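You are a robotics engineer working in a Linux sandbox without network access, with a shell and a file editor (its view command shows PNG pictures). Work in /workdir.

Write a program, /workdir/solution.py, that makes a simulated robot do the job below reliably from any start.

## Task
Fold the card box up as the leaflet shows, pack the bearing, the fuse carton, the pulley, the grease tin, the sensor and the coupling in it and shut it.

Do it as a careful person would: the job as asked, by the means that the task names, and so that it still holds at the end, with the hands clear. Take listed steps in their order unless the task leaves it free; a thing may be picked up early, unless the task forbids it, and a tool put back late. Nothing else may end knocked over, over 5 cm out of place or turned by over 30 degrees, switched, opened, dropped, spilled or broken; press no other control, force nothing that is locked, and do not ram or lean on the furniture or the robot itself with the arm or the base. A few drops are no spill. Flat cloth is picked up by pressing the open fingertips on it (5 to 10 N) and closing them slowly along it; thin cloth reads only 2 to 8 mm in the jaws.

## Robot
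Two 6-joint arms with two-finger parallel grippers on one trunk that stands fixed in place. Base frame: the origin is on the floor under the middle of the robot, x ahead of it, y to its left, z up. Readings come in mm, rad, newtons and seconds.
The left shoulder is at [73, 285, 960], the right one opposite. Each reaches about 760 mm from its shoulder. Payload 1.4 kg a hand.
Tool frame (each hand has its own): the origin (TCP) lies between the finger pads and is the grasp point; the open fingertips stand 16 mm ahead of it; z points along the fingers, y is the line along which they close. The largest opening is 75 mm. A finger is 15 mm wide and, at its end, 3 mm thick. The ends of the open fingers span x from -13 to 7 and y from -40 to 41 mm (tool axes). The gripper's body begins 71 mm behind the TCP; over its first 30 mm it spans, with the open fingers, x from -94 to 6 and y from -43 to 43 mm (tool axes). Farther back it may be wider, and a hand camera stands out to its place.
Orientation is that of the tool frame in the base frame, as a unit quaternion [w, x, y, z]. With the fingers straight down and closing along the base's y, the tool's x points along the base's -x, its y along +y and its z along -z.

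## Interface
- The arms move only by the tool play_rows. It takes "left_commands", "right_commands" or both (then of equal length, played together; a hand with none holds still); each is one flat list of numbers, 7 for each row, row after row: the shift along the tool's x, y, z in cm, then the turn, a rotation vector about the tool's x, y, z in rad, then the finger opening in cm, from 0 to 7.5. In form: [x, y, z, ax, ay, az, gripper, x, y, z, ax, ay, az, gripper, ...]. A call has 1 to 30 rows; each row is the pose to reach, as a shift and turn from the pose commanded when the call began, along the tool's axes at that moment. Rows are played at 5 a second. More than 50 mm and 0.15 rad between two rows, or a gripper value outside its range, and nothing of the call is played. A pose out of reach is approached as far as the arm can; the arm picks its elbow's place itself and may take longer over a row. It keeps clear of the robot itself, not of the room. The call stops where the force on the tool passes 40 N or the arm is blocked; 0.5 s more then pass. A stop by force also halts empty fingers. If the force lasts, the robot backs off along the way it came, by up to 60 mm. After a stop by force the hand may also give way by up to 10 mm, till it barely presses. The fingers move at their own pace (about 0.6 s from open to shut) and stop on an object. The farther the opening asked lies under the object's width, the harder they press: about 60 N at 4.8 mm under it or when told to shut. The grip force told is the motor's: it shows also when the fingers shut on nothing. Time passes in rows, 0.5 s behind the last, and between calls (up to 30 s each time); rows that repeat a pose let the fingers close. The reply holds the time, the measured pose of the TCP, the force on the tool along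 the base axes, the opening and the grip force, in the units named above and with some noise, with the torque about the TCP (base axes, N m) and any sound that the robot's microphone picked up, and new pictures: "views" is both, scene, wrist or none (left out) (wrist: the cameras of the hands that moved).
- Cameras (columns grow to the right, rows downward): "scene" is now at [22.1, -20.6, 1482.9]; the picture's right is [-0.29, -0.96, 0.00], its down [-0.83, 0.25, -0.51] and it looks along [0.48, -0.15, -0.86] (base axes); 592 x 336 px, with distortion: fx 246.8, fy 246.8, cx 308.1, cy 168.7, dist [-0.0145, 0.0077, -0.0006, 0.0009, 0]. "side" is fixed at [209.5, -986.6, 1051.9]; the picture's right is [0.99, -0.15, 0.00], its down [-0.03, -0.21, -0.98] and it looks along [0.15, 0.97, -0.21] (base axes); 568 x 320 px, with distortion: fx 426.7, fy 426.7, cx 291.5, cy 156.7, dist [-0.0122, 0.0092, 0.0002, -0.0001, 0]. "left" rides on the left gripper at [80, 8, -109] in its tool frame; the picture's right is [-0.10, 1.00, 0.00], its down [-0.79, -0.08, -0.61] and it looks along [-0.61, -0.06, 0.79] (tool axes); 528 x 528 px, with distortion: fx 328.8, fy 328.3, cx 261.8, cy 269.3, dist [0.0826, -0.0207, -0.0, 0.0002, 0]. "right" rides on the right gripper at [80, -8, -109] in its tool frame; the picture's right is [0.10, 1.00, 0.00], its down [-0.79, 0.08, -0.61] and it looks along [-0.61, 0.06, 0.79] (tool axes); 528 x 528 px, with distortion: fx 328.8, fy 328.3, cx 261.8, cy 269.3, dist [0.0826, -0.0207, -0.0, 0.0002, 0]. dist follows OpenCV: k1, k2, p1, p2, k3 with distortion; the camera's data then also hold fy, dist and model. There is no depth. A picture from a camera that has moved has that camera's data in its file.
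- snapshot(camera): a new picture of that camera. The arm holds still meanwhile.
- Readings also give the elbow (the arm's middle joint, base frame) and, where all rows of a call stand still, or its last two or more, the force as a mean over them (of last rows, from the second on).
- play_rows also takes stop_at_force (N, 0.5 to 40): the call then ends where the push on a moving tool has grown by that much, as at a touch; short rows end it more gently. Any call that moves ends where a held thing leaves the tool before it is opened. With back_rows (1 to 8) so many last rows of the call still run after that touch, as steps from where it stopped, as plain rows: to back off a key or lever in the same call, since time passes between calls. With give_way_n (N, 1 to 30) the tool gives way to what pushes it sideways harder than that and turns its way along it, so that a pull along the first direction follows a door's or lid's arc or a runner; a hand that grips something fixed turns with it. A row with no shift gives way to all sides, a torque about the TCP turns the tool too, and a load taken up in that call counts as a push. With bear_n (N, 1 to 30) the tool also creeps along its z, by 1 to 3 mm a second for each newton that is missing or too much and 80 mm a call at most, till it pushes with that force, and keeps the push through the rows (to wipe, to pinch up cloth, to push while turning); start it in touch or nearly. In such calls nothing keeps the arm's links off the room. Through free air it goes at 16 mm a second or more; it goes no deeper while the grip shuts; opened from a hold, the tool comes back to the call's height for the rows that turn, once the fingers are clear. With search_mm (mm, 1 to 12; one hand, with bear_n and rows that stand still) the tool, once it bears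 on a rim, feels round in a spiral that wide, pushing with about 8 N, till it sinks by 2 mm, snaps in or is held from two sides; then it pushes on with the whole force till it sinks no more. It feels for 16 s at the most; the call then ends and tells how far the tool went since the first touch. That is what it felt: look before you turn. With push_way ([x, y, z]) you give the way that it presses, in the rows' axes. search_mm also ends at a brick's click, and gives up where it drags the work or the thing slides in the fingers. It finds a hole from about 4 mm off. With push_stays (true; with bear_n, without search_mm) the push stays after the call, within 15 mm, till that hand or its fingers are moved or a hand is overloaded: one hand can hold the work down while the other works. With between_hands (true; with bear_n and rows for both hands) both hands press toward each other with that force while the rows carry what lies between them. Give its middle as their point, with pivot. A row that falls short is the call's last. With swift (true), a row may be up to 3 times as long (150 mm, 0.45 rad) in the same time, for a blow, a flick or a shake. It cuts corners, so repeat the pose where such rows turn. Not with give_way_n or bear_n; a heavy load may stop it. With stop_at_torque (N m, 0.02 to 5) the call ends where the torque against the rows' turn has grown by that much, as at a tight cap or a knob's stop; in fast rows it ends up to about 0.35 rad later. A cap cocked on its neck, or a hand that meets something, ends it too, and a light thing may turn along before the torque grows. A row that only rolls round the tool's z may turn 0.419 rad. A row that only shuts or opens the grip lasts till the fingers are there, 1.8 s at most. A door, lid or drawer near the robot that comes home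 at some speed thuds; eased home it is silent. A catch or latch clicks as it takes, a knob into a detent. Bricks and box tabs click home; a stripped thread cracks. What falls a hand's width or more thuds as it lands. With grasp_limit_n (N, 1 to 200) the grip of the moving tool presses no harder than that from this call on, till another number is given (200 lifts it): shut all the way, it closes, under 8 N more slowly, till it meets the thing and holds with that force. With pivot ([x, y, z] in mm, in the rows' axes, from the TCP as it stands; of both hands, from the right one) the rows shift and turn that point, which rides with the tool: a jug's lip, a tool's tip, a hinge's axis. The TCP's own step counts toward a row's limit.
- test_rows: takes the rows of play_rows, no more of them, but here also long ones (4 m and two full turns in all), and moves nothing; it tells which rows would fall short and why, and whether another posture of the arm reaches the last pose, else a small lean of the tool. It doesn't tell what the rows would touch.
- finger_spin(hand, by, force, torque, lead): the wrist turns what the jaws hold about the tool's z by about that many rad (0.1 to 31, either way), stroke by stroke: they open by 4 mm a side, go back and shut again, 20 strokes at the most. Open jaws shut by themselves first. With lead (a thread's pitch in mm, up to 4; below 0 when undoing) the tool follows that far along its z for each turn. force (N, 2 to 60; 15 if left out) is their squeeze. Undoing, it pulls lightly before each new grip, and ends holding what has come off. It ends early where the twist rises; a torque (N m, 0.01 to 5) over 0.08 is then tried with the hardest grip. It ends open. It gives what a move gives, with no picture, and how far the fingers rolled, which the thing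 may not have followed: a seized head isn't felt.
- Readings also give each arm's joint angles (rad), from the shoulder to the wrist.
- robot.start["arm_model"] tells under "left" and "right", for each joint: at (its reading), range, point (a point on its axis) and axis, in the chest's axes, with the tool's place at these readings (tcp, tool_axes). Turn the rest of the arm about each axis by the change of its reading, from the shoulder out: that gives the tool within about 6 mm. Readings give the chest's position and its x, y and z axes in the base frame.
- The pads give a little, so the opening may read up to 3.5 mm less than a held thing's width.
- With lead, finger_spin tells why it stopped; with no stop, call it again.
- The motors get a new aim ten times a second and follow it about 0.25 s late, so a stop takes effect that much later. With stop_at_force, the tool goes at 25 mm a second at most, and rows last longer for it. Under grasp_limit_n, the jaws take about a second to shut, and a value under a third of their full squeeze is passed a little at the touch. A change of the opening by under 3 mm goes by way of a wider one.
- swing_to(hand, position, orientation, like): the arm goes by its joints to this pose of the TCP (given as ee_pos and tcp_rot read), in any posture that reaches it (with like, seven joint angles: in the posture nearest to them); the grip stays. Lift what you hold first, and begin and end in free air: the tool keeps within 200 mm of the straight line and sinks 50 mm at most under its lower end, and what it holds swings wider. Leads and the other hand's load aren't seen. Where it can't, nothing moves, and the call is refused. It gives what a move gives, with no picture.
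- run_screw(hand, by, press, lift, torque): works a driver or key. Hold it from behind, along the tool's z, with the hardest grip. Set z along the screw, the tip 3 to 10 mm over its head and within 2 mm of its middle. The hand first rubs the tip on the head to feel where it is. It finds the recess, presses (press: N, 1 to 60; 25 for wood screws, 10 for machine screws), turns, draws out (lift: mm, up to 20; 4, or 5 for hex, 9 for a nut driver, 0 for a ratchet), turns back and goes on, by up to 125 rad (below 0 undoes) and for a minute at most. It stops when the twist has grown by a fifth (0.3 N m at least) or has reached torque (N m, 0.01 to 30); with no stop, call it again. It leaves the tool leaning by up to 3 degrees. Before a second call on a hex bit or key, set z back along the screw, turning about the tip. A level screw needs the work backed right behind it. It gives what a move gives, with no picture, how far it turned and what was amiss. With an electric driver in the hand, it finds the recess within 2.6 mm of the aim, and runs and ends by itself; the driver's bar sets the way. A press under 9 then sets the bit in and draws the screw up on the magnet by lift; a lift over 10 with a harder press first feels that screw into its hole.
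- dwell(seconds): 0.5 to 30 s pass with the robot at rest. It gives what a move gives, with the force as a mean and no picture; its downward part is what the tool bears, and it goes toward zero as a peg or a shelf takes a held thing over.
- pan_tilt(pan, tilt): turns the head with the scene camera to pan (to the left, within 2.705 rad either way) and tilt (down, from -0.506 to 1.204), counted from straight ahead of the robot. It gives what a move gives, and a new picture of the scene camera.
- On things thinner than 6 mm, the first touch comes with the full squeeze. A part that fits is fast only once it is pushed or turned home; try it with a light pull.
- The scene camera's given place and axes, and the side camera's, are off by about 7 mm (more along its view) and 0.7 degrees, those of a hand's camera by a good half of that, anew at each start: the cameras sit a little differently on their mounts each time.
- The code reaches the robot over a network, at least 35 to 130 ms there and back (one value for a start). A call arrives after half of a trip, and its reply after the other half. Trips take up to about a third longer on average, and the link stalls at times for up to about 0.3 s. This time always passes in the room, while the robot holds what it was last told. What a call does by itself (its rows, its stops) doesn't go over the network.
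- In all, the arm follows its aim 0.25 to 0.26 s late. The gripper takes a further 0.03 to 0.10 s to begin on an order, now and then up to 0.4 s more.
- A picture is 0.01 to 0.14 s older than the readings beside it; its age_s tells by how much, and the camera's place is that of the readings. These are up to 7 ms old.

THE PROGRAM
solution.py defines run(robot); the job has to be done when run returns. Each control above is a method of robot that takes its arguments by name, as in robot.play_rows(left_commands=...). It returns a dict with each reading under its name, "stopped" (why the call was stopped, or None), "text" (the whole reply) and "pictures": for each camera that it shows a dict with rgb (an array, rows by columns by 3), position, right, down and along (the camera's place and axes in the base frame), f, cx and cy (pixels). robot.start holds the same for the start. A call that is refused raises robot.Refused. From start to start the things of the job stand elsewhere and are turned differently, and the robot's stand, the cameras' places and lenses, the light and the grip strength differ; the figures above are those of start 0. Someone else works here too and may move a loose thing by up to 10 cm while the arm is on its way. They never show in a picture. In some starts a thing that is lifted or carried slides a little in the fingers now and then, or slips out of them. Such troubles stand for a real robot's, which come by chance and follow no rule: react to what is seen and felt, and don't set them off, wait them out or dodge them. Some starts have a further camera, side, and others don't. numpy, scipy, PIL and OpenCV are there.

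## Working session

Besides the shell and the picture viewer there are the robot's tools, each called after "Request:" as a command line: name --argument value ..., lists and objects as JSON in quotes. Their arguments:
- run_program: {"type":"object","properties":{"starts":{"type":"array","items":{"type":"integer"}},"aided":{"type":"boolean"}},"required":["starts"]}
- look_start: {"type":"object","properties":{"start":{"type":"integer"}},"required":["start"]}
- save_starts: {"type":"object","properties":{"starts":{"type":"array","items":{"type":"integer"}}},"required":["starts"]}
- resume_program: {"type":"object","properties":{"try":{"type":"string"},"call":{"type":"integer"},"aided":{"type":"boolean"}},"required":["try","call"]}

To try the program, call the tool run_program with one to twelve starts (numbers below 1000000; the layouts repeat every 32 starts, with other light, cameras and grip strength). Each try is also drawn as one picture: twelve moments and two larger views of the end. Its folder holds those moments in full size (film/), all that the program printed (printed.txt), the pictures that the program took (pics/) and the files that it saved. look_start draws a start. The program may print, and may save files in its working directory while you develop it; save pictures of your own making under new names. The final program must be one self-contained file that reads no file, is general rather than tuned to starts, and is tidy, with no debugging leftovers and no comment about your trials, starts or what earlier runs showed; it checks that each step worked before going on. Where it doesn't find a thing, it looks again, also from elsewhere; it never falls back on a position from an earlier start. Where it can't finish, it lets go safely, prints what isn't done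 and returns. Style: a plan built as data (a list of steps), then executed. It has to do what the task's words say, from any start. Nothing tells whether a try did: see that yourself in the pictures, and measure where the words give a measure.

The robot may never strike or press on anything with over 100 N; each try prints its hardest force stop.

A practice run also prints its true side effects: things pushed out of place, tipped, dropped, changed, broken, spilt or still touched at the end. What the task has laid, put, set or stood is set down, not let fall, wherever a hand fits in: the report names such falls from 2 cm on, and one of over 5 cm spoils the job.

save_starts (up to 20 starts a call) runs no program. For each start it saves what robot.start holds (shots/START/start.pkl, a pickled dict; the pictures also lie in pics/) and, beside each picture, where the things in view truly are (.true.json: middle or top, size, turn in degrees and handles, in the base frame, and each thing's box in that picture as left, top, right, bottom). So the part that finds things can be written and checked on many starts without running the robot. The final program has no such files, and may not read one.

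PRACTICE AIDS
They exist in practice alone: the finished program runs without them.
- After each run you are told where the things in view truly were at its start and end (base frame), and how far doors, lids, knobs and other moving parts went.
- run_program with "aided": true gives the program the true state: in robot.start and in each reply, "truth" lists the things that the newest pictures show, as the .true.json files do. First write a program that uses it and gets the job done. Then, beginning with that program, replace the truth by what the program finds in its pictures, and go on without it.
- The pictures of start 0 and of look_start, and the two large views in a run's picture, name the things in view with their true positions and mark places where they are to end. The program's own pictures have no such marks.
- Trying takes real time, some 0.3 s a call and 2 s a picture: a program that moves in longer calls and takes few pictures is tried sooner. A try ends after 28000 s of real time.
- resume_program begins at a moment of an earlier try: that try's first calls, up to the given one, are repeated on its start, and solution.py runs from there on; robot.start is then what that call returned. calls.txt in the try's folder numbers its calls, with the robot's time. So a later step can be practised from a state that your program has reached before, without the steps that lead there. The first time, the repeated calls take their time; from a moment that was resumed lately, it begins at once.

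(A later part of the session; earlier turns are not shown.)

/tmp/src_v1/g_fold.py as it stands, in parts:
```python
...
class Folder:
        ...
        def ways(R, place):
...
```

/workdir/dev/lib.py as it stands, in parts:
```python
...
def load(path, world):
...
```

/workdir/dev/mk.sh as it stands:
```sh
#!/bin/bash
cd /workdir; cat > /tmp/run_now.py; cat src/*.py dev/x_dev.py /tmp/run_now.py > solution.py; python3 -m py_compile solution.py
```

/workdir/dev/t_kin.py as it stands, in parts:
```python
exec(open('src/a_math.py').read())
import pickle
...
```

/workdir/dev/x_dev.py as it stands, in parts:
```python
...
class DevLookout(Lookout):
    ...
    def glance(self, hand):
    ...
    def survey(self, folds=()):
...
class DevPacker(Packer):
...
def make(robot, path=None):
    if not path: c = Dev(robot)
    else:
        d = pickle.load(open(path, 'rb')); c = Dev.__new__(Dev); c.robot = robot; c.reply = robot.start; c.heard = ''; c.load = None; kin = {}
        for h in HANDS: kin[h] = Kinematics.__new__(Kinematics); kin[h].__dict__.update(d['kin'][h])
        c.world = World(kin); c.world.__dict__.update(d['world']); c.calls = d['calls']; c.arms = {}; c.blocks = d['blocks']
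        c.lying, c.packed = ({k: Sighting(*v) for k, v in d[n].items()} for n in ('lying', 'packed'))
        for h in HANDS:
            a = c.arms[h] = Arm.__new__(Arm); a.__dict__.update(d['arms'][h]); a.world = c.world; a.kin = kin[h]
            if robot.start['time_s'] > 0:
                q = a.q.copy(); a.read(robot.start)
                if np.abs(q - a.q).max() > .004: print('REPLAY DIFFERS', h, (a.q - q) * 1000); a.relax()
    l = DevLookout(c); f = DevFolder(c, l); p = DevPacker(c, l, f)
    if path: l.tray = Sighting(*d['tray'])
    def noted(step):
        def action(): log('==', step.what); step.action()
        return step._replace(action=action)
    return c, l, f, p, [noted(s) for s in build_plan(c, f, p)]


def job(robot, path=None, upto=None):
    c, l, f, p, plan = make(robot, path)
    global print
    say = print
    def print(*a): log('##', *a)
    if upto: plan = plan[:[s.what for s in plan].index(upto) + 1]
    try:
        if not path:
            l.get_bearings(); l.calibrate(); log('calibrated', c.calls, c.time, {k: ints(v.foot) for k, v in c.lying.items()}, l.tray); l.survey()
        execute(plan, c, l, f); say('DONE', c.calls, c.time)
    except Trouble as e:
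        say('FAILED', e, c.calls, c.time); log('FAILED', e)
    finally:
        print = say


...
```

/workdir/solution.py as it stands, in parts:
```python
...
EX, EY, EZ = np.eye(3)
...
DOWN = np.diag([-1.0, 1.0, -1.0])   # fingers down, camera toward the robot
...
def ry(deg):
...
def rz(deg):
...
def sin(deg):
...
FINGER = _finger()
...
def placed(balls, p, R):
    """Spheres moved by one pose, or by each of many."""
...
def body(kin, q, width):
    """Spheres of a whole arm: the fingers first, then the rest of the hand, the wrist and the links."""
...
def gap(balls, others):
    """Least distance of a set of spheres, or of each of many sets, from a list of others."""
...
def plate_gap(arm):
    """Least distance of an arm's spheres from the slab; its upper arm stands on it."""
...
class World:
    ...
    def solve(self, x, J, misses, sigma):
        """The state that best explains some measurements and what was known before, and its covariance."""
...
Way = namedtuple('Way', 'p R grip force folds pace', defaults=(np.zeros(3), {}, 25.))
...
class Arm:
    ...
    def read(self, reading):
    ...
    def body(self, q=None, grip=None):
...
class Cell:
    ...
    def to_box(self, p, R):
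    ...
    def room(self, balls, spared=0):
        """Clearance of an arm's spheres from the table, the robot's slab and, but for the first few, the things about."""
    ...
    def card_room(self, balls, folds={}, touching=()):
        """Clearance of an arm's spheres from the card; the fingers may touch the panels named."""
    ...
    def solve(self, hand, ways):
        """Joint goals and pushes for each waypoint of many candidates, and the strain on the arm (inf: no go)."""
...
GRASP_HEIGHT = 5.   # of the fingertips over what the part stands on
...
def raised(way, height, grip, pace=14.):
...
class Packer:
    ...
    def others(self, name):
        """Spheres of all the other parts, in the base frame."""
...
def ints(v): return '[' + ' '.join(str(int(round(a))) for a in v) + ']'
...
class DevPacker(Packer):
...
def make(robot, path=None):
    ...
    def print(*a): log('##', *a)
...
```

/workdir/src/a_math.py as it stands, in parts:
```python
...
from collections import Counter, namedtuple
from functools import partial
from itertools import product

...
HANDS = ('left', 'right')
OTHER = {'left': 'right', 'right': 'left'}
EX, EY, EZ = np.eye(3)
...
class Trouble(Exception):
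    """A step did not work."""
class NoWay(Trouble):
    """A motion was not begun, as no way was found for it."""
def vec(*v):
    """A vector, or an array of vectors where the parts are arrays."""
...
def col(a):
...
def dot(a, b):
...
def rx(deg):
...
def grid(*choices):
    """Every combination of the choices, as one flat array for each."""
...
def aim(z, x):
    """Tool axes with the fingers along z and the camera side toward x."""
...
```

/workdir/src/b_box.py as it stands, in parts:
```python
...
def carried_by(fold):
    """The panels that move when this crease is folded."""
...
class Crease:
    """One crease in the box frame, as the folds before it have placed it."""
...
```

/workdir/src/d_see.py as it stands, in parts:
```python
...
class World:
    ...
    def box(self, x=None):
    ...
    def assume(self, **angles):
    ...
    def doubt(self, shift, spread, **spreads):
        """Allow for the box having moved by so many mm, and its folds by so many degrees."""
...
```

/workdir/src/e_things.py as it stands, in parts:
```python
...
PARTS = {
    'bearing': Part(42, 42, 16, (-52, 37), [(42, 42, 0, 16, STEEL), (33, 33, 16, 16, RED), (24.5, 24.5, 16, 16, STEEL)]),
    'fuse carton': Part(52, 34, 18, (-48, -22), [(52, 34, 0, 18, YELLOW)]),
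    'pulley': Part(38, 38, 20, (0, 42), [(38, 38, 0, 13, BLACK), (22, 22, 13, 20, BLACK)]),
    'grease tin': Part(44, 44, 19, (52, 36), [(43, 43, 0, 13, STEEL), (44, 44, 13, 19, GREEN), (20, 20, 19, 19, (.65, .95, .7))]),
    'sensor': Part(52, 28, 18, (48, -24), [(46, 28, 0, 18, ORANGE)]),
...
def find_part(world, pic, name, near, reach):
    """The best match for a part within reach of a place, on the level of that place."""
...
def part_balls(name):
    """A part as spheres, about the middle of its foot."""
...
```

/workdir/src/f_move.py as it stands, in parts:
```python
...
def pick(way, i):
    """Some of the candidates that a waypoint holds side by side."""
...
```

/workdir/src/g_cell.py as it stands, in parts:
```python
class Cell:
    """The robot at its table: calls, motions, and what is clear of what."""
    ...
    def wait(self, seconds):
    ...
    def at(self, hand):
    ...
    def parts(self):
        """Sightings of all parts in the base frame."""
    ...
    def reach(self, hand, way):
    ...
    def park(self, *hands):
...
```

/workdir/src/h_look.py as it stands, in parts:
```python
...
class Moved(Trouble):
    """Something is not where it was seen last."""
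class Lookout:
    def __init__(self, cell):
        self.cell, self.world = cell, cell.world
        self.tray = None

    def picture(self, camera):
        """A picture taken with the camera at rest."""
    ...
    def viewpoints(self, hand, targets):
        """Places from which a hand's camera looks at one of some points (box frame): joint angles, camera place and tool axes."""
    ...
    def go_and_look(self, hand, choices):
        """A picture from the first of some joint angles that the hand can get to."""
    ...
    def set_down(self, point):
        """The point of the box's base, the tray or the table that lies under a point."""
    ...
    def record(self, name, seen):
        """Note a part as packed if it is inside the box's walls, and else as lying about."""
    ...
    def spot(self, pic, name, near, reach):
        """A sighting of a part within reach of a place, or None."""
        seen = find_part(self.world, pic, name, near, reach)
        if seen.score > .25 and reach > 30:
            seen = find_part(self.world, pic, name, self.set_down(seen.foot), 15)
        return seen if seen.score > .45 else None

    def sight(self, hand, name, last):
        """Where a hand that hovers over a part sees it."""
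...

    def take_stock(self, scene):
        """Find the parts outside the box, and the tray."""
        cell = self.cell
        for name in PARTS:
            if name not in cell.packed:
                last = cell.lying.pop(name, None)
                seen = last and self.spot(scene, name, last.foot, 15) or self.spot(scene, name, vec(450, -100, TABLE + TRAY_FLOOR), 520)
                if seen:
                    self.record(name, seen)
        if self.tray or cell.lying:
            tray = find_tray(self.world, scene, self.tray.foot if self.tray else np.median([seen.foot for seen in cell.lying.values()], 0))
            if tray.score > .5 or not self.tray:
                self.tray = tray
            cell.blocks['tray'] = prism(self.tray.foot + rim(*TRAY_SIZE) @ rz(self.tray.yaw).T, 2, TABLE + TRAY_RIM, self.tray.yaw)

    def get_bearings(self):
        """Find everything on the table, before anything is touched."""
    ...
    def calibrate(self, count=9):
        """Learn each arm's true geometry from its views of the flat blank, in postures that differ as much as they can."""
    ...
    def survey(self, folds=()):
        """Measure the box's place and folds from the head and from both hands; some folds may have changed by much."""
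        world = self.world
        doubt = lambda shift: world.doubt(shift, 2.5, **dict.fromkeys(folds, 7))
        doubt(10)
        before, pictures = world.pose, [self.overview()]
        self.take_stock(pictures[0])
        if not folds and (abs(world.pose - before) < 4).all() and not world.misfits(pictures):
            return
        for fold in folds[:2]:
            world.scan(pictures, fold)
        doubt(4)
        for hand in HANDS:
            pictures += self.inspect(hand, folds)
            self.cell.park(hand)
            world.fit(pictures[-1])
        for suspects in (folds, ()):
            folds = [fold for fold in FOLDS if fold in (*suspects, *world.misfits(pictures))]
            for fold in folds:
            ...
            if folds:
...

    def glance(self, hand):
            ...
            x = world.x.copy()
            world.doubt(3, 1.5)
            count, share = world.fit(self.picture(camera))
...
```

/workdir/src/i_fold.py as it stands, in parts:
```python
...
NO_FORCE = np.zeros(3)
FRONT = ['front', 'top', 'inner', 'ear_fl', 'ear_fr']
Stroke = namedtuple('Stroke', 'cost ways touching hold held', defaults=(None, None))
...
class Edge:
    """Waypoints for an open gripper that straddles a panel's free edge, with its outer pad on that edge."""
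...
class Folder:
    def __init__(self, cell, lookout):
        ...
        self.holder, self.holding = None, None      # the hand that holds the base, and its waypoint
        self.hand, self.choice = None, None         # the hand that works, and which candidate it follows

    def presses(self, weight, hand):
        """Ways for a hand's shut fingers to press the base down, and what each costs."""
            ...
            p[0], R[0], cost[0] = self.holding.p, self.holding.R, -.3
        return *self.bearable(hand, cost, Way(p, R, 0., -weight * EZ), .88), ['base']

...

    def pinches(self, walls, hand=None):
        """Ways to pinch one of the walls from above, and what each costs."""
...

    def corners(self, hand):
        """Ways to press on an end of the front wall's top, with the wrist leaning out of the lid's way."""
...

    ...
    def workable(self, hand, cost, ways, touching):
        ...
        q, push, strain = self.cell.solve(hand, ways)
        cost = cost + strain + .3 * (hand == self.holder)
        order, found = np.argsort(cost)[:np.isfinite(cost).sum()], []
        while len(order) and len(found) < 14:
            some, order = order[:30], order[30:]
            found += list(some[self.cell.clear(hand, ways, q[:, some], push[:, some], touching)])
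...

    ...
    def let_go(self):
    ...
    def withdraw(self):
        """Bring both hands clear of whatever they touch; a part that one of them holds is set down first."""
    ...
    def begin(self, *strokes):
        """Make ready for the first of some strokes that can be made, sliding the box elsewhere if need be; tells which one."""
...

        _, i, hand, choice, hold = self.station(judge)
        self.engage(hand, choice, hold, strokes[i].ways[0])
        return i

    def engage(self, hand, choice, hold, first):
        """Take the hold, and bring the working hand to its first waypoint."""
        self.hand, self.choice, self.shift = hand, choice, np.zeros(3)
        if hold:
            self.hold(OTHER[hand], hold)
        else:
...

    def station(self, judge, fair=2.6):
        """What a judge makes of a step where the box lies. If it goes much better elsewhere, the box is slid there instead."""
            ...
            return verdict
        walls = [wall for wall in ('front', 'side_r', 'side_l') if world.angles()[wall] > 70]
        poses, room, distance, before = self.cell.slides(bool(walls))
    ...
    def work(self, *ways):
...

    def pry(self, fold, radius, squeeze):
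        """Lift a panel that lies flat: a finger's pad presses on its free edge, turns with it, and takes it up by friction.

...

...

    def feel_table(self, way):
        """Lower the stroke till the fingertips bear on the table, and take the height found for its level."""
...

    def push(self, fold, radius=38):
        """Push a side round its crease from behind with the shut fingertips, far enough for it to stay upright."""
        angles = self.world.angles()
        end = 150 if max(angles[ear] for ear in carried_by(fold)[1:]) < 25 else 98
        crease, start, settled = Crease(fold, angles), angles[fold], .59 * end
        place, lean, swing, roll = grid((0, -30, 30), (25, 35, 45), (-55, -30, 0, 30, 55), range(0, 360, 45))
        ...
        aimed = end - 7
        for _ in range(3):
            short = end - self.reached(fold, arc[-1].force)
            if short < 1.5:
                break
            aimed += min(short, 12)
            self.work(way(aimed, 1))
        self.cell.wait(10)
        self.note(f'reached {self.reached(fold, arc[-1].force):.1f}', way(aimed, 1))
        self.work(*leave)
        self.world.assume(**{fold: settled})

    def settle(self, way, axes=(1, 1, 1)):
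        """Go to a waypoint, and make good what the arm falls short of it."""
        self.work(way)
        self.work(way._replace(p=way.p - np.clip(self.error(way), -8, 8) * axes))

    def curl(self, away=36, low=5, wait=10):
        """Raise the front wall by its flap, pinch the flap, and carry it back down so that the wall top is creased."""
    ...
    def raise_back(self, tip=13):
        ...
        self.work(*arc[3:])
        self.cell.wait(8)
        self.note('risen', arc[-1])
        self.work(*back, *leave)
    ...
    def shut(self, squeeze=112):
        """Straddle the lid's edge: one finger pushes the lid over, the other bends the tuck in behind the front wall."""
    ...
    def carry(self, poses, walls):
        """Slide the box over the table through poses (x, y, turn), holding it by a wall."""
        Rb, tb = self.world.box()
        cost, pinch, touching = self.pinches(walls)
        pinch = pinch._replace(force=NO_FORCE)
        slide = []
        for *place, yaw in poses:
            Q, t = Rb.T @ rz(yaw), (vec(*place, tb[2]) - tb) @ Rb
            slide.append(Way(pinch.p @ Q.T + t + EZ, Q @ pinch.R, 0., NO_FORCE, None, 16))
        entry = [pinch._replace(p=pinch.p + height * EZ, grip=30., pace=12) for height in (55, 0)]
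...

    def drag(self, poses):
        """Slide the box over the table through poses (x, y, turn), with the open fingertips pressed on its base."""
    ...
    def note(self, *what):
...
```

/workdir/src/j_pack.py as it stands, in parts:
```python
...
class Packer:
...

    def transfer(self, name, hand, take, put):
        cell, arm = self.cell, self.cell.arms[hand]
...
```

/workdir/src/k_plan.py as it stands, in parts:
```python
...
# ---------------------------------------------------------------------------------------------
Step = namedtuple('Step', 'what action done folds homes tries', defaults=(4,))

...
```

```bash
cd /workdir; cat > /tmp/t_p.py <<'EOF'
import os,sys,pickle,time
os.environ['DRY']='1'; os.chdir('/tmp')
exec(open('/workdir/solution.py').read())
class R: start=dict(time_s=0)
c,l,f,p,plan=make(R,'/workdir/runs/073_start2/state_693.pkl')
print(c.world.pose,{k:(ints(v.foot),round(v.yaw)) for k,v in c.lying.items()},l.tray)
name='fuse carton'; seen=c.lying.pop(name); others=p.others(name); arm=c.arms['right']
for side in (0,180,90,270):
  for tilt in (0,-10,10,20,-20):
    R_ = rz(np.array([seen.yaw]) + side) @ DOWN @ ry(tilt)
    tip = seen.foot[None] + (GRASP_HEIGHT + 5 * abs(sin(tilt))) * EZ + R_[..., 2] * [7, 7, 0]
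    way = Way(*c.to_box(tip, R_), min(PARTS[name][side % 180 == 0] + 30, 75), pace=14)
    q,_,st=c.solve('right',[way, raised(way, 30, 0), raised(way, 65, 0)])
    balls=arm.body(q,way.grip); part=placed(part_balls(name),seen.foot[None],rz(np.array([seen.yaw])))
    print(side,tilt,st,gap(balls[0], others), gap(part, others) + 4, c.room(balls, 2 * len(FINGER)).ravel(),plate_gap(balls).ravel(), c.card_room(balls, {}, ['base']).ravel())
EOF
python3 /tmp/t_p.py; sed -n 30,117p src/e_things.py
```

```text
[387.6  50.3  -7.7] {'fuse carton': ('[315 -228 744]', 84), 'pulley': ('[398 -138 744]', 0), 'grease tin': ('[395 -228 744]', 0), 'sensor': ('[315 -228 744]', 84), 'coupling': ('[478 -232 744]', 0)} Sighting(score=1.1828194856643677, foot=array([ 396.2, -182.5,  740. ]), yaw=np.float64(88.0))
0 0 [0.1] [16.4] [-14.] [53.8 83.6 89.8] [92.2 89.8 89.8] [110.4 120.  138.2]
0 -10 [0.1] [16.2] [-14.] [54.6 84.4 88.7] [90.9 88.7 88.7] [125.6 137.2 156.7]
0 10 [0.1] [16.2] [-14.] [54.2 82.2 90.9] [93.5 90.9 90.9] [ 99.1 105.8 121.9]
0 20 [0.1] [15.7] [-14.] [39.7 66.4 91.9] [95.2 91.9 91.9] [ 75.9  94.5 107.8]
0 -20 [0.1] [16.2] [-14.] [54.7 84.  87.6] [90.1 87.6 87.6] [142.8 155.5 175.4]
180 0 [0.2] [16.4] [-14.] [53.8 80.1 80.1] [82.7 80.1 80.1] [129.7 148.7 174.1]
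180 -10 [0.3] [16.2] [-14.] [54.6 81.4 81.4] [81.6 81.4 81.4] [104.5 123.5 149.5]
180 10 [0.1] [16.2] [-14.] [54.2 79.5 79.2] [86.6 79.5 79.2] [155.7 174.2 198.9]
180 20 [0.1] [16.2] [-14.] [46.5 76.5 78.5] [88.7 81.7 78.5] [180.9 198.6 200.8]
180 -20 [0.8] [16.2] [-14.] [54.7 82.8 83.8] [82.8 82.8 83.8] [ 80.1  98.3 124.3]
90 0 [inf] [10.] [-14.] [40.5 40.4 40.4] [40.5 40.4 40.4] [149.7 157.  168.1]
90 -10 [inf] [9.8] [-14.] [52.5 52.1 52.1] [52.5 52.1 52.1] [149.5 157.  168.2]
90 10 [inf] [9.8] [-14.] [23.8 23.8 26.2] [23.8 23.8 26.2] [149.8 155.9 168.3]
90 20 [inf] [9.7] [-14.] [ 4.9 10.2 10.2] [ 4.9 10.2 10.2] [149.4 153.8 164.6]
90 -20 [inf] [9.7] [-14.] [54.7 66.  67.2] [66.  66.  67.2] [149.  156.3 168.1]
270 0 [0.1] [10.] [-14.] [38.5 39.8 55.2] [38.5 39.8 55.2] [147.  154.5 167.9]
270 -10 [0.1] [9.8] [-14.] [18.6 18.6 30. ] [18.6 18.6 30. ] [149.8 157.3 168.4]
270 10 [0.1] [9.8] [-14.] [43.8 64.9 81. ] [60.8 64.9 81. ] [145.  149.8 161.9]
270 20 [0.1] [9.7] [-14.] [30.4 58.7 92.6] [ 85.1  90.6 106. ] [144.5 146.3 155.1]
270 -20 [0.1] [9.7] [-14.] [1.9 1.9 5.5] [1.9 1.9 5.5] [149.9 157.2 168.3]
    """Fill the hull of some points, given about the middle of a canvas."""
    hull = cv2.convexHull(np.float32(points[:, 1::-1] / pitch + (len(canvas) - 1) / 2))
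    return cv2.fillConvexPoly(canvas, np.int32(hull * 16), colour, shift=4)


def correlate(image, template):
    return cv2.matchTemplate(np.float32(image), np.float32(template), cv2.TM_CCORR)


def tints(rgb, darkness):
    """Colours without their brightness, and with a weight for darkness."""
    red, green, blue = np.moveaxis(rgb, -1, 0)
    grey = (red + green + blue) / 3
    return vec((red - blue) / (grey + .15), .7 * (2 * green - red - blue) / (grey + .15), darkness * np.clip(2.2 - 4 * grey, 0, 1))


def find_part(world, pic, name, near, reach):
    """The best match for a part within reach of a place, on the level of that place."""
    part, pitch, eye = PARTS[name], 1.2 if pic.camera in HANDS else 2.5, world.camera(pic)[1] - near
    n, darkness = int(44 / pitch), .6 * (name == 'pulley')
    steps = np.arange(-int(reach / pitch) - n, int(reach / pitch) + n + 1) * pitch
    uv = world.ground(pic, near[0] + steps, near[1] + steps, near[2] - TABLE + part.height)
    rgb, shown = sample(np.float32(pic.rgb), uv), sample(np.float32(1 - pic.hidden), uv) > .99
    if shown.sum() < 50:
        return Sighting(0., near, 0.)
    ground = np.median(rgb[shown], 0)
    seen, best = (tints(rgb, darkness) - tints(ground, darkness)) * col(shown), Sighting(0., near, 0.)
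    for yaw in [0.] if part.length == part.width else np.arange(0, 180, 4.):
        drawing, mask = np.float32(ground + np.zeros((6 * n + 3, 6 * n + 3, 3))), np.zeros((2 * n + 1, 2 * n + 1), np.uint8)
        for length, width, low, high, colour in part.layers:
            rays = np.vstack([rim(length, width) @ rz(yaw).T + z * EZ for z in (low, high)]) - eye
            points = eye + rays * (part.height - eye[2]) / rays[:, 2:]
            paint(drawing, points, pitch / 3, colour)
            paint(mask, points, pitch, 1)
        drawing = cv2.GaussianBlur(drawing, (0, 0), 3.3 * np.linalg.norm(eye) / pic.K[0, 0] / pitch)[1::3, 1::3]
        mask = cv2.dilate(mask, cv2.getStructuringElement(cv2.MORPH_ELLIPSE, (2 * int(6 / pitch) + 1,) * 2))
        drawing = (tints(drawing, darkness) - tints(ground, darkness)) * col(mask)
        _, score, _, at = cv2.minMaxLoc((2 * correlate(seen, drawing) - correlate(dot(seen, seen), mask)) / np.square(drawing).sum())
        if score > best.score:
            best = Sighting(score, near + vec(steps[at[1] + n], steps[at[0] + n], 0), yaw)
    return best


def find_tray(world, pic, near):
    """The tray, by the step from its grey-blue to the lighter table."""
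    steps, best = np.arange(-330, 331, 5.), Sighting(-np.inf, near, 0.)
    uv = world.ground(pic, near[0] + steps, near[1] + steps, TRAY_RIM / 2)
    rgb, shown = sample(np.float32(pic.rgb), uv) + .01, sample(np.float32(1 - pic.hidden), uv)
    blue = np.clip(12 * np.log(rgb[..., 2] / rgb[..., 0]), -.5, 1) + np.clip(4 * (np.median(rgb[shown > .5]) - rgb.mean(2)), 0, .7)
    for yaw in np.arange(0, 180, 2.):
        inner, tray, outer = (paint(np.zeros((81, 81), np.float32), rim(*TRAY_SIZE + 2 * grown) @ rz(yaw).T, 5, 1) for grown in (-22, -2, 16))
        _, score, _, at = cv2.minMaxLoc(correlate((blue - .6) * shown, 2 * tray - inner - outer) / (tray - inner).sum())
        if score > best.score:
            best = Sighting(score, vec(near[0] + steps[at[1] + 40], near[1] + steps[at[0] + 40], TABLE), yaw)
    return best


def find_leaflet(world, pic, taken):
    """The outline of the ground that the leaflet's drawings cover in a picture, if any; some outlines are known to be no part of it."""
    steps = np.arange(-900, 901, 5.)
    drawn = np.uint8(sample(np.float32(pic.card * (1 - pic.hidden)), world.ground(pic, 600 + steps, 400 + steps, 0)) > .6)
    for outline in taken:
        drawn[cv2.dilate(paint(np.zeros_like(drawn), outline - [600, 400, 0], 5, 1), np.ones((13, 13))) > 0] = 0
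    drawn = cv2.morphologyEx(drawn, cv2.MORPH_OPEN, np.ones((3, 3)))
    labels = cv2.connectedComponents(cv2.dilate(drawn, np.ones((25, 25))))[1] * drawn
    rows, columns = np.nonzero(drawn * (labels == np.bincount(labels.ravel(), drawn.ravel()).argmax()))
    return vec(600 + steps[rows], 400 + steps[columns], 0)


def prism(points, grown, top, yaw=0.):
    """Planes round the hull of some points on the table, and one above them."""
    around = yaw + np.arange(0, 360, 15)
    normals = vec(cos(around), sin(around), 0)
    return np.vstack([np.c_[normals, (points @ normals.T).max(0) + grown], [0, 0, 1, top]])


def prism_gap(balls, planes):
    return ((planes[:, :3] @ inv(balls[..., :3]) - planes[:, 3:]).max(-2) - balls[..., 3]).min(-1)


def part_balls(name):
    """A part as spheres, about the middle of its foot."""
    length, width, height, *_ = PARTS[name]
    if length == width:
        around = np.arange(0, 360, 45)
        return vec(*(length - height) / 2 * np.array([cos(around), sin(around)]), height / 2, height / 2)
    x, y = grid(np.linspace(-1, 1, 4) * (length - height * .8) / 2, np.linspace(-1, 1, 3) * (width - height * .8) / 2)
    return vec(x, y, height / 2, height / 2)
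```

```bash
cd /workdir; grep -h "^calibrated" runs/073_start*/log.txt | cut -c1-260; cat > /tmp/t_q.py <<'EOF'
import os,sys,pickle,time,glob
os.environ['DRY']='1'; os.chdir('/tmp')
exec(open('/workdir/solution.py').read())
for f in sorted(glob.glob('/workdir/runs/073_start2/state_*.pkl'),key=lambda f:int(f.split('_')[-1][:-4])):
    d=pickle.load(open(f,'rb')); print(d['calls'],{k[:4]:ints(v[1][:2])+f'{v[0]:.2f}' for k,v in d['lying'].items() if k in('sensor','fuse carton','pulley')}, end='\n' )
d=pickle.load(open('/workdir/runs/073_start2/p004_scene.pkl','rb')); im=cv2.imdecode(d['jpg'],1)[...,::-1]
fs=sorted(glob.glob('/workdir/runs/073_start2/p69*_scene.pkl')); d2=pickle.load(open(fs[0],'rb')); im2=cv2.imdecode(d2['jpg'],1)[...,::-1]
cv2.imwrite('/tmp/a.png',cv2.resize(np.vstack([im[60:300,100:560],im2[60:300,100:560]]),None,fx=2,fy=2,interpolation=cv2.INTER_CUBIC))
print([(t['name'],t['centre']) for t in d['truth'] if t['name'] in PARTS])
EOF
python3 /tmp/t_q.py | awk 'NR<4||NR%5==0||NR>28'
```

```text
calibrated 43 71.3 {'bearing': '[472 -328 744]', 'fuse carton': '[485 -238 744]', 'pulley': '[392 -318 744]', 'grease tin': '[402 -228 744]', 'sensor': '[312 -310 744]', 'coupling': '[325 -218 744]'} Sighting(score=1.103200078010559, foot=array([ 402.5, -273.8
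calibrated 43 68.4 {'bearing': '[372 -125 744]', 'fuse carton': '[348 -210 744]', 'pulley': '[450 -148 744]', 'grease tin': '[422 -232 744]', 'sensor': '[528 -170 744]', 'coupling': '[502 -258 744]'} Sighting(score=1.1498417854309082, foot=array([ 441.2, -190.
calibrated 43 68.7 {'bearing': '[312 -130 744]', 'fuse carton': '[310 -220 744]', 'pulley': '[392 -132 744]', 'grease tin': '[390 -222 744]', 'sensor': '[475 -135 744]', 'coupling': '[472 -225 744]'} Sighting(score=1.1820259094238281, foot=array([ 391.2, -177.
calibrated 43 65.0 {'bearing': '[608 -75 744]', 'fuse carton': '[518 -68 744]', 'pulley': '[602 -155 744]', 'grease tin': '[512 -148 744]', 'sensor': '[600 -235 744]', 'coupling': '[508 -230 744]'} Sighting(score=1.1130526065826416, foot=array([ 558.8, -151.2,
calibrated 43 66.6 {'bearing': '[530 -115 744]', 'fuse carton': '[442 -130 744]', 'pulley': '[545 -192 744]', 'grease tin': '[455 -208 744]', 'sensor': '[560 -272 744]', 'coupling': '[470 -288 744]'} Sighting(score=1.145546555519104, foot=array([ 505., -200., 
44 {'fuse': '[315 -228]0.93', 'pull': '[398 -138]0.98', 'sens': '[480 -140]0.94'}
69 {'fuse': '[318 -228]0.93', 'pull': '[398 -138]0.96', 'sens': '[480 -140]0.95'}
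92 {'fuse': '[315 -228]0.93', 'pull': '[398 -138]0.97', 'sens': '[480 -140]0.95'}
141 {'fuse': '[315 -228]0.93', 'pull': '[398 -138]0.97', 'sens': '[480 -140]0.94'}
229 {'fuse': '[315 -228]0.93', 'pull': '[398 -138]0.98', 'sens': '[480 -140]0.94'}
372 {'fuse': '[315 -228]0.92', 'pull': '[398 -138]0.97', 'sens': '[480 -140]0.94'}
503 {'fuse': '[318 -228]0.93', 'pull': '[400 -138]0.96', 'sens': '[480 -140]0.94'}
591 {'fuse': '[318 -228]0.93', 'pull': '[398 -138]0.97', 'sens': '[315 -228]0.73'}
645 {'fuse': '[318 -228]0.93', 'pull': '[400 -138]0.96', 'sens': '[318 -228]0.73'}
666 {'fuse': '[315 -228]0.93', 'pull': '[398 -138]0.97', 'sens': '[315 -228]0.74'}
675 {'fuse': '[315 -228]0.93', 'pull': '[398 -138]0.98', 'sens': '[315 -228]0.73'}
693 {'fuse': '[315 -228]0.93', 'pull': '[398 -138]0.98', 'sens': '[315 -228]0.73'}
694 {'fuse': '[315 -228]0.93', 'pull': '[398 -138]0.98', 'sens': '[315 -228]0.73'}
707 {'fuse': '[318 -228]0.93', 'pull': '[400 -138]0.97', 'sens': '[318 -228]0.73'}
708 {'fuse': '[315 -228]0.93', 'pull': '[398 -138]0.97', 'sens': '[315 -228]0.73'}
709 {'fuse': '[315 -228]0.93', 'pull': '[398 -138]0.97', 'sens': '[315 -228]0.73'}
710 {'fuse': '[315 -228]0.93', 'pull': '[398 -138]0.96', 'sens': '[315 -228]0.73'}
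711 {'fuse': '[315 -228]0.93', 'pull': '[398 -138]0.97', 'sens': '[315 -228]0.73'}
712 {'fuse': '[318 -228]0.93', 'pull': '[398 -138]0.96', 'sens': '[315 -228]0.73'}
[('bearing', [319.0, -141.0, 752.0]), ('fuse carton', [317.0, -231.0, 753.0]), ('pulley', [399.0, -143.0, 754.0]), ('grease tin', [396.0, -233.0, 753.0]), ('sensor', [479.0, -150.0, 753.0]), ('coupling', [476.0, -236.0, 755.0])]
```

View /tmp/a.png

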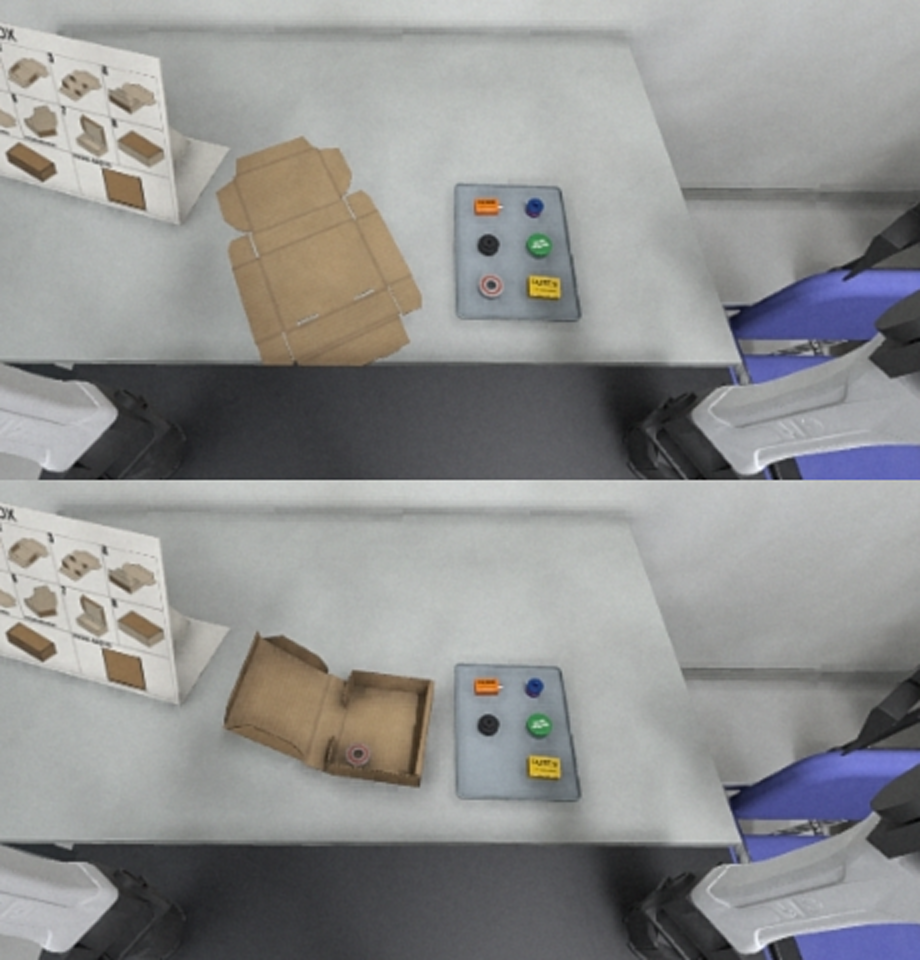

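```bash
cd /workdir; python3 - <<'EOF'
def edit(p, *pairs):
    s=open(p).read()
    for a,b in pairs:
        assert s.count(a)==1, (p, a, s.count(a))
        s=s.replace(a,b)
    open(p,'w').write(s)
def between(p,a,b,new):
    s=open(p).read(); i=s.index(a); j=s.index(b,i); open(p,'w').write(s[:i]+new+s[j:])

edit('src/h_look.py',
('''        """A sighting of a part within reach of a place, or None."""
        seen = find_part(self.world, pic, name, near, reach)
        if seen.score > .25 and reach > 30:
            seen = find_part(self.world, pic, name, self.set_down(seen.foot), 15)
        return seen if seen.score > .45 else None
''','''        """A sighting of a part within reach of a place; None if there is none, or if it looks more like another part."""
        seen = find_part(self.world, pic, name, near, reach)
        if seen.score > .25 and reach > 30:
            seen = find_part(self.world, pic, name, self.set_down(seen.foot), 15)
        rivals = (find_part(self.world, pic, other, seen.foot, 6).score for other in PARTS if other != name)
        return seen if seen.score > .85 or seen.score > .45 and seen.score > max(rivals) else None
'''),
('''                last = cell.lying.pop(name, None)
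''','''                last = cell.lying.get(name)
'''),
('''        doubt = lambda shift: world.doubt(shift, 2.5, **dict.fromkeys(folds, 7))
        doubt(10)
''','''        doubt = lambda shift, spread=2.5: world.doubt(shift, spread, **dict.fromkeys(folds, 7))
        doubt(10, .7)
'''),
("world.doubt(3, 1.5)","world.doubt(3, 1)"),
('''    def take_stock(self, scene):''','''    def count(self):
        """Look into the box, and strike off the packed parts that neither hand sees there."""
        cell, missing = self.cell, dict(self.cell.packed)
        for hand in HANDS[::-1]:
            q, eye, _ = self.viewpoints(hand, [vec(0, 5, 10)])
            for pic in self.go_and_look(hand, q[np.argsort(-eye[:, 2])]):
                cell.park(hand)
                for name in list(missing):
                    if seen := self.spot(pic, name, cell.parts()[name].foot, 25):
                        self.record(name, seen)
                        del missing[name]
            if not missing:
                break
        for name in missing:
            del cell.packed[name]
        self.counted = len(cell.packed)

    def take_stock(self, scene):'''),
("        self.tray = None\n","        self.tray = None\n        self.counted = 0    # the parts that were seen together in the box\n"))

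between('src/j_pack.py',"        try:\n            for _ in range(3):","    def transfer",'''        for _ in range(3):
            plans = (self.plan(name, seen, places()) for places in (partial(self.slots, name), partial(self.spare_places, name), partial(self.slots, name, True)))
            _, grasp, take, put = next((plan for plan in plans if plan[0] < 4), (0, None, None, None))
            if not grasp:
                raise Trouble(f'no hand can take the {name}')
            cell.park(OTHER[grasp.hand])
            cell.reach(grasp.hand, raised(take, 50, take.grip))
            planned, seen = seen, self.lookout.sight(grasp.hand, name, seen)
            if np.linalg.norm(seen.foot - planned.foot) < 8 and abs(sin(seen.yaw - planned.yaw)) < .2:
                twist = rz((seen.yaw - planned.yaw + 90) % 180 - 90)
                take = take._replace(p=take.p + (seen.foot - planned.foot) @ self.world.box()[0], R=twist @ take.R)
                return self.transfer(name, grasp.hand, take, put)
        raise Moved(f'the {name} does not lie still')

''')

F='src/i_fold.py'
between(F,"    def pinches(self, walls, hand=None):","    def corners",'''    def pinches(self, walls, hand=None, height=30, places=(0, -25, 25, -45, 45), upright=False):
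        """Ways to pinch one of the walls from above, as it stands or once it is set upright, and what each costs."""
        angles = {**self.world.angles(), **(dict(side_r=93, side_l=93) if upright else {})}
        wall, place, flip, tilt = grid(range(len(walls)), places, (1, -1), (0, -15, 15, -28, 28, -40, 40, -50, 50))
        middle, along, up = (np.array(part)[wall.astype(int)] for part in zip(*[
            (crease.at(angles[name], height, 0) + 3.4 * EY * (name == 'front'), crease.along, crease.way(angles[name]))
            for name in walls for crease in [Crease(name, angles)]]))
        pinch = Way(middle + col(place) * along, aim(-up, col(flip) * along) @ ry(tilt), 0., -5 * EZ + 0 * up)
        return np.square(tilt / 30) + abs(place - places[0]) / 150 + (walls[0] == 'front') * wall / 5, pinch, [*walls, *FRONT]

''')
between(F,"    def pry(self, fold, radius, squeeze):","    def feel_table",'''    def pry(self, fold, radius=49.2, squeeze=12):
        """Lift a side that lies flat: a finger's pad presses on its free edge, turns with it, and takes it up by friction.

        The first lift leaves a gap under the edge, which gives the second a surer hold."""
        edge = Edge(fold, self.world.angles(), radius, (0, -20, 20), 16)
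        out, along, leans = edge.crease.out, edge.crease.along, [7, 11, 9, 13]

        def way(angle, beyond, height, up=0., push=0., pace=8.):
            return edge.way(angle, beyond, height, up * EZ - push * out, pace, leans[0] - angle)

        def in_line(hand):
            cost, press, touching = self.presses(20, hand)
            return cost + abs(press.p @ along) / 30, press, touching

        def layout(end):
            return ([way(0, 8, 7, pace=12), way(0, 8, 0, pace=2.3), way(0, 8, 0, -2), way(0, 8, 0, -5)],
                    [way(0, 0, 0, up, push, 4) for up, push in ((-5, 2), (-5, squeeze + 2), (-5, squeeze + 2), (-3, squeeze))]
                    + [way(angle, 0, 0, np.interp(angle, (0, 9), (.3, 2)), squeeze) for angle in end * np.linspace(0, 1, 10) ** 1.25],
                    [way(16, 0, 0, 0, 3), way(5, 3, 0), way(0, 14, 6), above])

        above, ends = way(0, 10, 30, pace=20), [22, 30][int(self.world.angles()[fold] > 5):]
        self.begin(Stroke(edge.cost, sum(layout(30), [above]), [*carried_by(fold), 'base'], in_line))
        while ends and leans:
            down, lift, leave = layout(ends[0])
            self.work(*down)
            self.feel_table(down[-1])
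            self.work(*lift)
            borne = self.cell.arms[self.hand].borne
            self.note(f'pry {borne:.2f} lean {leans[0]}', lift[-1])
            if borne > .5:
                self.cell.wait(4)
                self.work(*leave)
                self.world.assume(**{fold: ends.pop(0) - 10})
                continue
            self.work(*(way(0, beyond, 20 + radius / 2, pace=20) for beyond in (-35, 15)), above)
            if borne > .15:
                return self.world.assume(**{fold: 25})
            self.lookout.glance(self.hand)
            del leans[0]

''')
edit(F,
("        self.world.assume(**{fold: settled})\n\n    def settle(","        self.world.assume(**{fold: settled}, **dict.fromkeys(carried_by(fold)[1:], -14))\n\n    def settle("),
('''    def push(self, fold, radius=38):''','''    def push(self, fold, end=148, radius=38):'''),
('''        end = 150 if max(angles[ear] for ear in carried_by(fold)[1:]) < 25 else 98
''',''),
("        self.cell.wait(10)\n        self.note(f'reached","        self.cell.wait(8)\n        self.note(f'reached"),
("Way(p, R, 0., -weight * EZ), .88)","Way(p, R, 0., -weight * EZ), .78)"),
('''    def curl(self,''','''    def tip_forward(self, end=42):
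        """Hold a side near its front end and tip the box forward, so that the table folds the front wall up."""
        (cost, pinch, touching), (_, upright, _) = (self.pinches(['side_r', 'side_l'], None, 18, (-42, -30, -15), upright) for upright in (False, True))
        pivot = vec(0, -76.5, 0)

        def way(angle, weight):
            return Way(pivot + (upright.p - pivot) @ rx(angle).T, rx(angle) @ upright.R, 0., -weight * EZ, None if angle else {}, 8)

        entry = [pinch._replace(p=pinch.p + height * EZ, grip=30., force=NO_FORCE, pace=12) for height in (65, 0)]
        over = [way(angle, 5) for angle in np.linspace(0, end, 6)]
        back = [way(end * .6, 2), way(end * .3, 2), way(0, 2)]
        leave = [back[-1]._replace(p=back[-1].p + height * EZ, grip=30., force=NO_FORCE, folds={'front': 26}, pace=12) for height in (0, 65)]
        self.begin(Stroke(cost, [*entry, *over, *leave], touching))
        self.work(*entry, *[pinch._replace(force=NO_FORCE)] * 3)
        self.note('pinched', pinch)
        self.work(*over[:3])
        self.note('tipping', over[2])
        self.work(*over[3:])
        self.cell.wait(6)
        self.note('tipped', over[-1])
        self.work(*back, *leave)
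        self.world.assume(front=.5 * end, top=0, inner=0)

    def curl(self,'''),
('''        cost, pinch, touching = self.pinches(walls)
        pinch = pinch._replace(force=NO_FORCE)
''','''        (cost, pinch, touching), (_, upright, _) = (self.pinches(walls, upright=upright) for upright in (False, True))
        pinch = pinch._replace(force=NO_FORCE)
'''),
("slide.append(Way(pinch.p @ Q.T + t + EZ, Q @ pinch.R, 0., NO_FORCE, None, 16))","slide.append(Way(upright.p @ Q.T + t + EZ, Q @ upright.R, 0., NO_FORCE, None, 16))"),
('''    def drag(self, poses):''','''    def straighten(self, side):
        """Set a side upright that has sagged outward."""
        self.carry([self.world.pose], [side])
        self.world.assume(**{side: 85})

    def drag(self, poses):'''),
('''        cost = cost + strain + .3 * (hand == self.holder)
''','''        cost = cost + strain + .3 * (hand == self.holder)
        for tried, R in self.tried:
            cost = cost + .5 * (tried == hand) * (dot(ways[0].R, R).sum(-1) > 2.99)
'''),
('''        self.hand, self.choice = None, None         # the hand that works, and which candidate it follows
''','''        self.hand, self.choice = None, None         # the hand that works, and which candidate it follows
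        self.tried = []                             # the hands and tool axes with which the present step was tried
'''),
('''        self.hand, self.choice, self.shift = hand, choice, np.zeros(3)
''','''        self.hand, self.choice, self.shift = hand, choice, np.zeros(3)
        self.tried.append((hand, pick(first, choice).R))
'''),
('''        _, i, hand, choice, hold = self.station(judge)
''','''        price, *chosen = self.station(judge)
        if np.isinf(price):
            raise NoWay('the arms cannot do it where the box lies')
        i, hand, choice, hold = chosen
'''),
("walls = [wall for wall in ('front', 'side_r', 'side_l') if","walls = [wall for wall in ('front', 'side_r', 'side_l') if"),
)
s=open('src/k_plan.py').read()
i=s.index('Step = namedtuple')
open('src/k_plan.py','w').write(s[:i]+'''Step = namedtuple('Step', 'what action done folds homes tries needed', defaults=((), (), 5, True))


def build_plan(cell, lookout, folder, packer):
    def past(least, *folds):
        return lambda: sum(cell.world.angles()[fold] for fold in folds) > least

    def both(first, second):
        return lambda: first() and second()

    sides = {'side_r': 'right', 'side_l': 'left'}
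    ears = {'ear_br': 'back right', 'ear_fr': 'front right', 'ear_fl': 'front left', 'ear_bl': 'back left'}
    for_sides, for_ears = [(400, -90), (420, -100), (380, -75)], [(400, -95), (385, -105), (420, -90)]
    for_front, for_parts = [(440, -108), (455, -100), (440, -80)], [(385, -10), (385, -35), (400, 15)]
    rolled = ['front', 'top', 'inner']
    return [
        *(step for side, name in sides.items() for step in (
            Step(f'lift the {name} side', partial(folder.pry, side), past(13, side), [side], for_sides, 7),
            Step(f'raise the {name} side', partial(folder.push, side), past(76, side), carried_by(side), for_sides))),
        *(Step(f'fold the {name} ear in', partial(folder.twist, ear), past(70, ear), [ear], for_ears) for ear, name in ears.items()),
        Step('crease the front wall', folder.tip_forward, past(12, 'front'), ['front', 'top'], for_front),
        Step('raise the front wall', folder.curl, both(past(26, 'front'), past(35, 'top', 'inner')), rolled, for_front),
        *(Step(f'set the {name} side upright', partial(folder.straighten, side), past(80, side), [side], (), 1, False) for side, name in sides.items()),
        Step('roll the front wall over the ears', folder.roll, both(past(80, 'front'), past(165, 'top', 'inner')), rolled, for_front, 6),
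        Step('raise the back wall', folder.raise_back, past(28, 'back'), ['back', 'lid'], [(445, -50), (450, -30), (420, -120)]),
        Step('bend the right wing', partial(folder.wring, 'wing_r'), past(84, 'wing_r'), ['wing_r', 'back'], [(490, 52), (475, 60), (490, 165)]),
        Step('bend the left wing', partial(folder.wring, 'wing_l'), past(84, 'wing_l'), ['wing_l', 'back'], [(475, 125), (455, 140)]),
        Step('bend the tuck', folder.bend_tuck, past(52, 'tuck'), ['tuck', 'back'], [(440, 15), (410, 10), (460, 25)]),
        *(Step(f'pack the {name}', partial(packer.pack, name), partial(cell.packed.__contains__, name), (), for_parts, 7) for name in PARTS),
        Step('see all the parts in the box', lookout.count, lambda: lookout.counted == len(PARTS), (), (), 2, False),
        Step('shut the lid', folder.shut, both(past(78, 'back'), past(173, 'back', 'lid')), ['back', 'lid', 'tuck'], [(410, 20), (435, 15), (400, -35)])]


def execute(todo, cell, lookout, folder):
    """Work on the first step that is not done, and look at the outcome, till all are done.

    A fold that was seen done is struck off the list; a part that turns out to be missing is packed anew."""
    tries, last = Counter(), None
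    while True:
        ahead = list(dropwhile(lambda step: step.done() or not step.needed and tries[step.what] >= step.tries, todo))
        todo[:] = [step for step in todo if step in ahead or not step.folds]
        if not ahead:
            return
        step = ahead[0]
        if tries[step.what] >= step.tries:
            raise Trouble(f'could not {step.what}')
        folder.homes, folder.tried, cell.heard, last = step.homes, folder.tried if step is last else [], '', step
        try:
            step.action()
            folder.let_go()
            tries[step.what] += 1
        except Trouble as trouble:
            print(f'{step.what}: {trouble}')
            if isinstance(trouble, (Slid, Moved)):
                folder.tried = folder.tried[:-1]
            tries[step.what] += .3 if isinstance(trouble, (Slid, Moved)) else 1
            folder.withdraw()
        lookout.survey(step.folds)


def run(robot):
    cell = Cell(robot)
    lookout = Lookout(cell)
    folder = Folder(cell, lookout)
    todo = build_plan(cell, lookout, folder, Packer(cell, lookout, folder))
    try:
        lookout.get_bearings()
        lookout.calibrate()
        lookout.survey()
        execute(todo, cell, lookout, folder)
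        print('The box is folded, packed and shut.')
    except (Trouble, robot.Refused) as trouble:
        print(f'Stopped: {trouble}. Not done:', ', '.join(step.what for step in todo if step.needed and not step.done()))
        with suppress(Trouble, robot.Refused):
            folder.withdraw()
            cell.park(*HANDS)
''')
edit('src/a_math.py',("from functools import partial\nfrom itertools import product","from contextlib import suppress\nfrom functools import partial\nfrom itertools import dropwhile, product"))
edit('dev/x_dev.py',("build_plan(c, f, p)","build_plan(c, l, f, p)"),
("def job(robot, path=None, upto=None):","def job(robot, path=None, upto=None, start=None):"),
("    try:\n        if not path:\n","    if start: plan = plan[[s.what for s in plan].index(start):]\n    try:\n        if not path:\n"))
EOF
cat >> dev/fake.py <<'EOF'
EOF
sed -i 's/^Lookout.take_stock = lambda \*a: None;/Lookout.take_stock = lambda *a: None; Lookout.count = lambda self: setattr(self, "counted", 6);/' dev/fake.py
dev/mk.sh <<'EOF'


def run(robot):
    job(robot, '/workdir/runs/061_start30/state_453.pkl', upto='roll the front wall over the ears', start='crease the front wall')
EOF
ls runs/061_start30/state_453.pkl
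```

```text
runs/061_start30/state_453.pkl
```

Request:
resume_program --try "061_start30" --call 453 --aided true

```text
start 30: the program ran to its end; ended at 1597 s after 175 calls; force stops 0; side effects: none; picture: runs/074_start30/film.png
truly, at the start (base frame, mm): card box middle [422.0, 59.0, 741.0], turned -92.0 degrees; bearing middle [550.0, -186.0, 752.0], turned 177.0 degrees; card box inside top [424.0, 59.0, 743.0], turned -92.0 degrees; fuse carton middle [461.0, -174.0, 753.0], turned 168.0 degrees; pulley middle [539.0, -265.0, 754.0], turned 172.0 degrees; grease tin middle [450.0, -253.0, 753.0], turned -176.0 degrees; sensor middle [524.0, -344.0, 753.0], turned 175.0 degrees; coupling middle [439.0, -332.0, 755.0], turned 172.0 degrees; card box inner wall middle [265.0, 65.0, 741.0], turned to 0.0 degrees (shut 90.0, open 0.0); card box wall top middle [293.0, 64.0, 741.0], turned to -0.0 degrees (shut 90.0, open 0.0); card box front wall middle [321.0, 63.0, 741.0], turned to -0.0 degrees (shut 90.0, open 0.0); card box right front ear middle [316.0, -53.0, 741.0], turned to -0.0 degrees (shut 90.0, open 0.0); card box right side middle [418.0, -57.0, 741.0], turned to 0.0 degrees (shut 90.0, open 0.0); card box left front ear middle [323.0, 179.0, 741.0], turned to -0.0 degrees (shut 90.0, open 0.0); spares tray middle [495.0, -259.0, 746.0], turned 172.0 degrees; card box left side middle [426.0, 176.0, 741.0], turned to 0.0 degrees (shut 90.0, open 0.0)
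truly, at the end (base frame, mm): card box middle [455.0, 72.0, 741.0], turned -84.0 degrees; bearing middle [550.0, -186.0, 752.0], turned 177.0 degrees; card box inside top [457.0, 72.0, 743.0], turned -84.0 degrees; fuse carton middle [461.0, -174.0, 753.0], turned 168.0 degrees; pulley middle [539.0, -265.0, 754.0], turned 172.0 degrees; grease tin middle [450.0, -253.0, 753.0], turned -176.0 degrees; sensor middle [524.0, -344.0, 753.0], turned 175.0 degrees; coupling middle [439.0, -332.0, 755.0], turned 172.0 degrees
truly, parts that move: card box inner wall turns from 90 (shut) to 0 (open) degrees: 0 at the start, -0.7 to 111.3 on the way, 96.9 at the end; card box wall top turns from 90 (shut) to 0 (open) degrees: -0 at the start, -0 to 97.9 on the way, 82.1 at the end; card box front wall turns from 90 (shut) to 0 (open) degrees: -0 at the start, -0 to 91.3 on the way, 89.5 at the end; card box right front ear turns from 90 (shut) to 0 (open) degrees: -0 at the start, -0 to 105.5 on the way, 89.6 at the end; card box right side turns from 90 (shut) to 0 (open) degrees: 0 at the start, 0 to 92 on the way, 89.5 at the end; card box left front ear turns from 90 (shut) to 0 (open) degrees: -0 at the start, -0 to 100.5 on the way, 89.6 at the end; card box left side turns from 90 (shut) to 0 (open) degrees: 0 at the start, 0 to 91.3 on the way, 89.5 at the end; card box left back ear turns from 90 (shut) to 0 (open) degrees: 84.8 at the start, 84.3 to 84.8 on the way, 84.3 at the end
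DONE 628 1596.5
```

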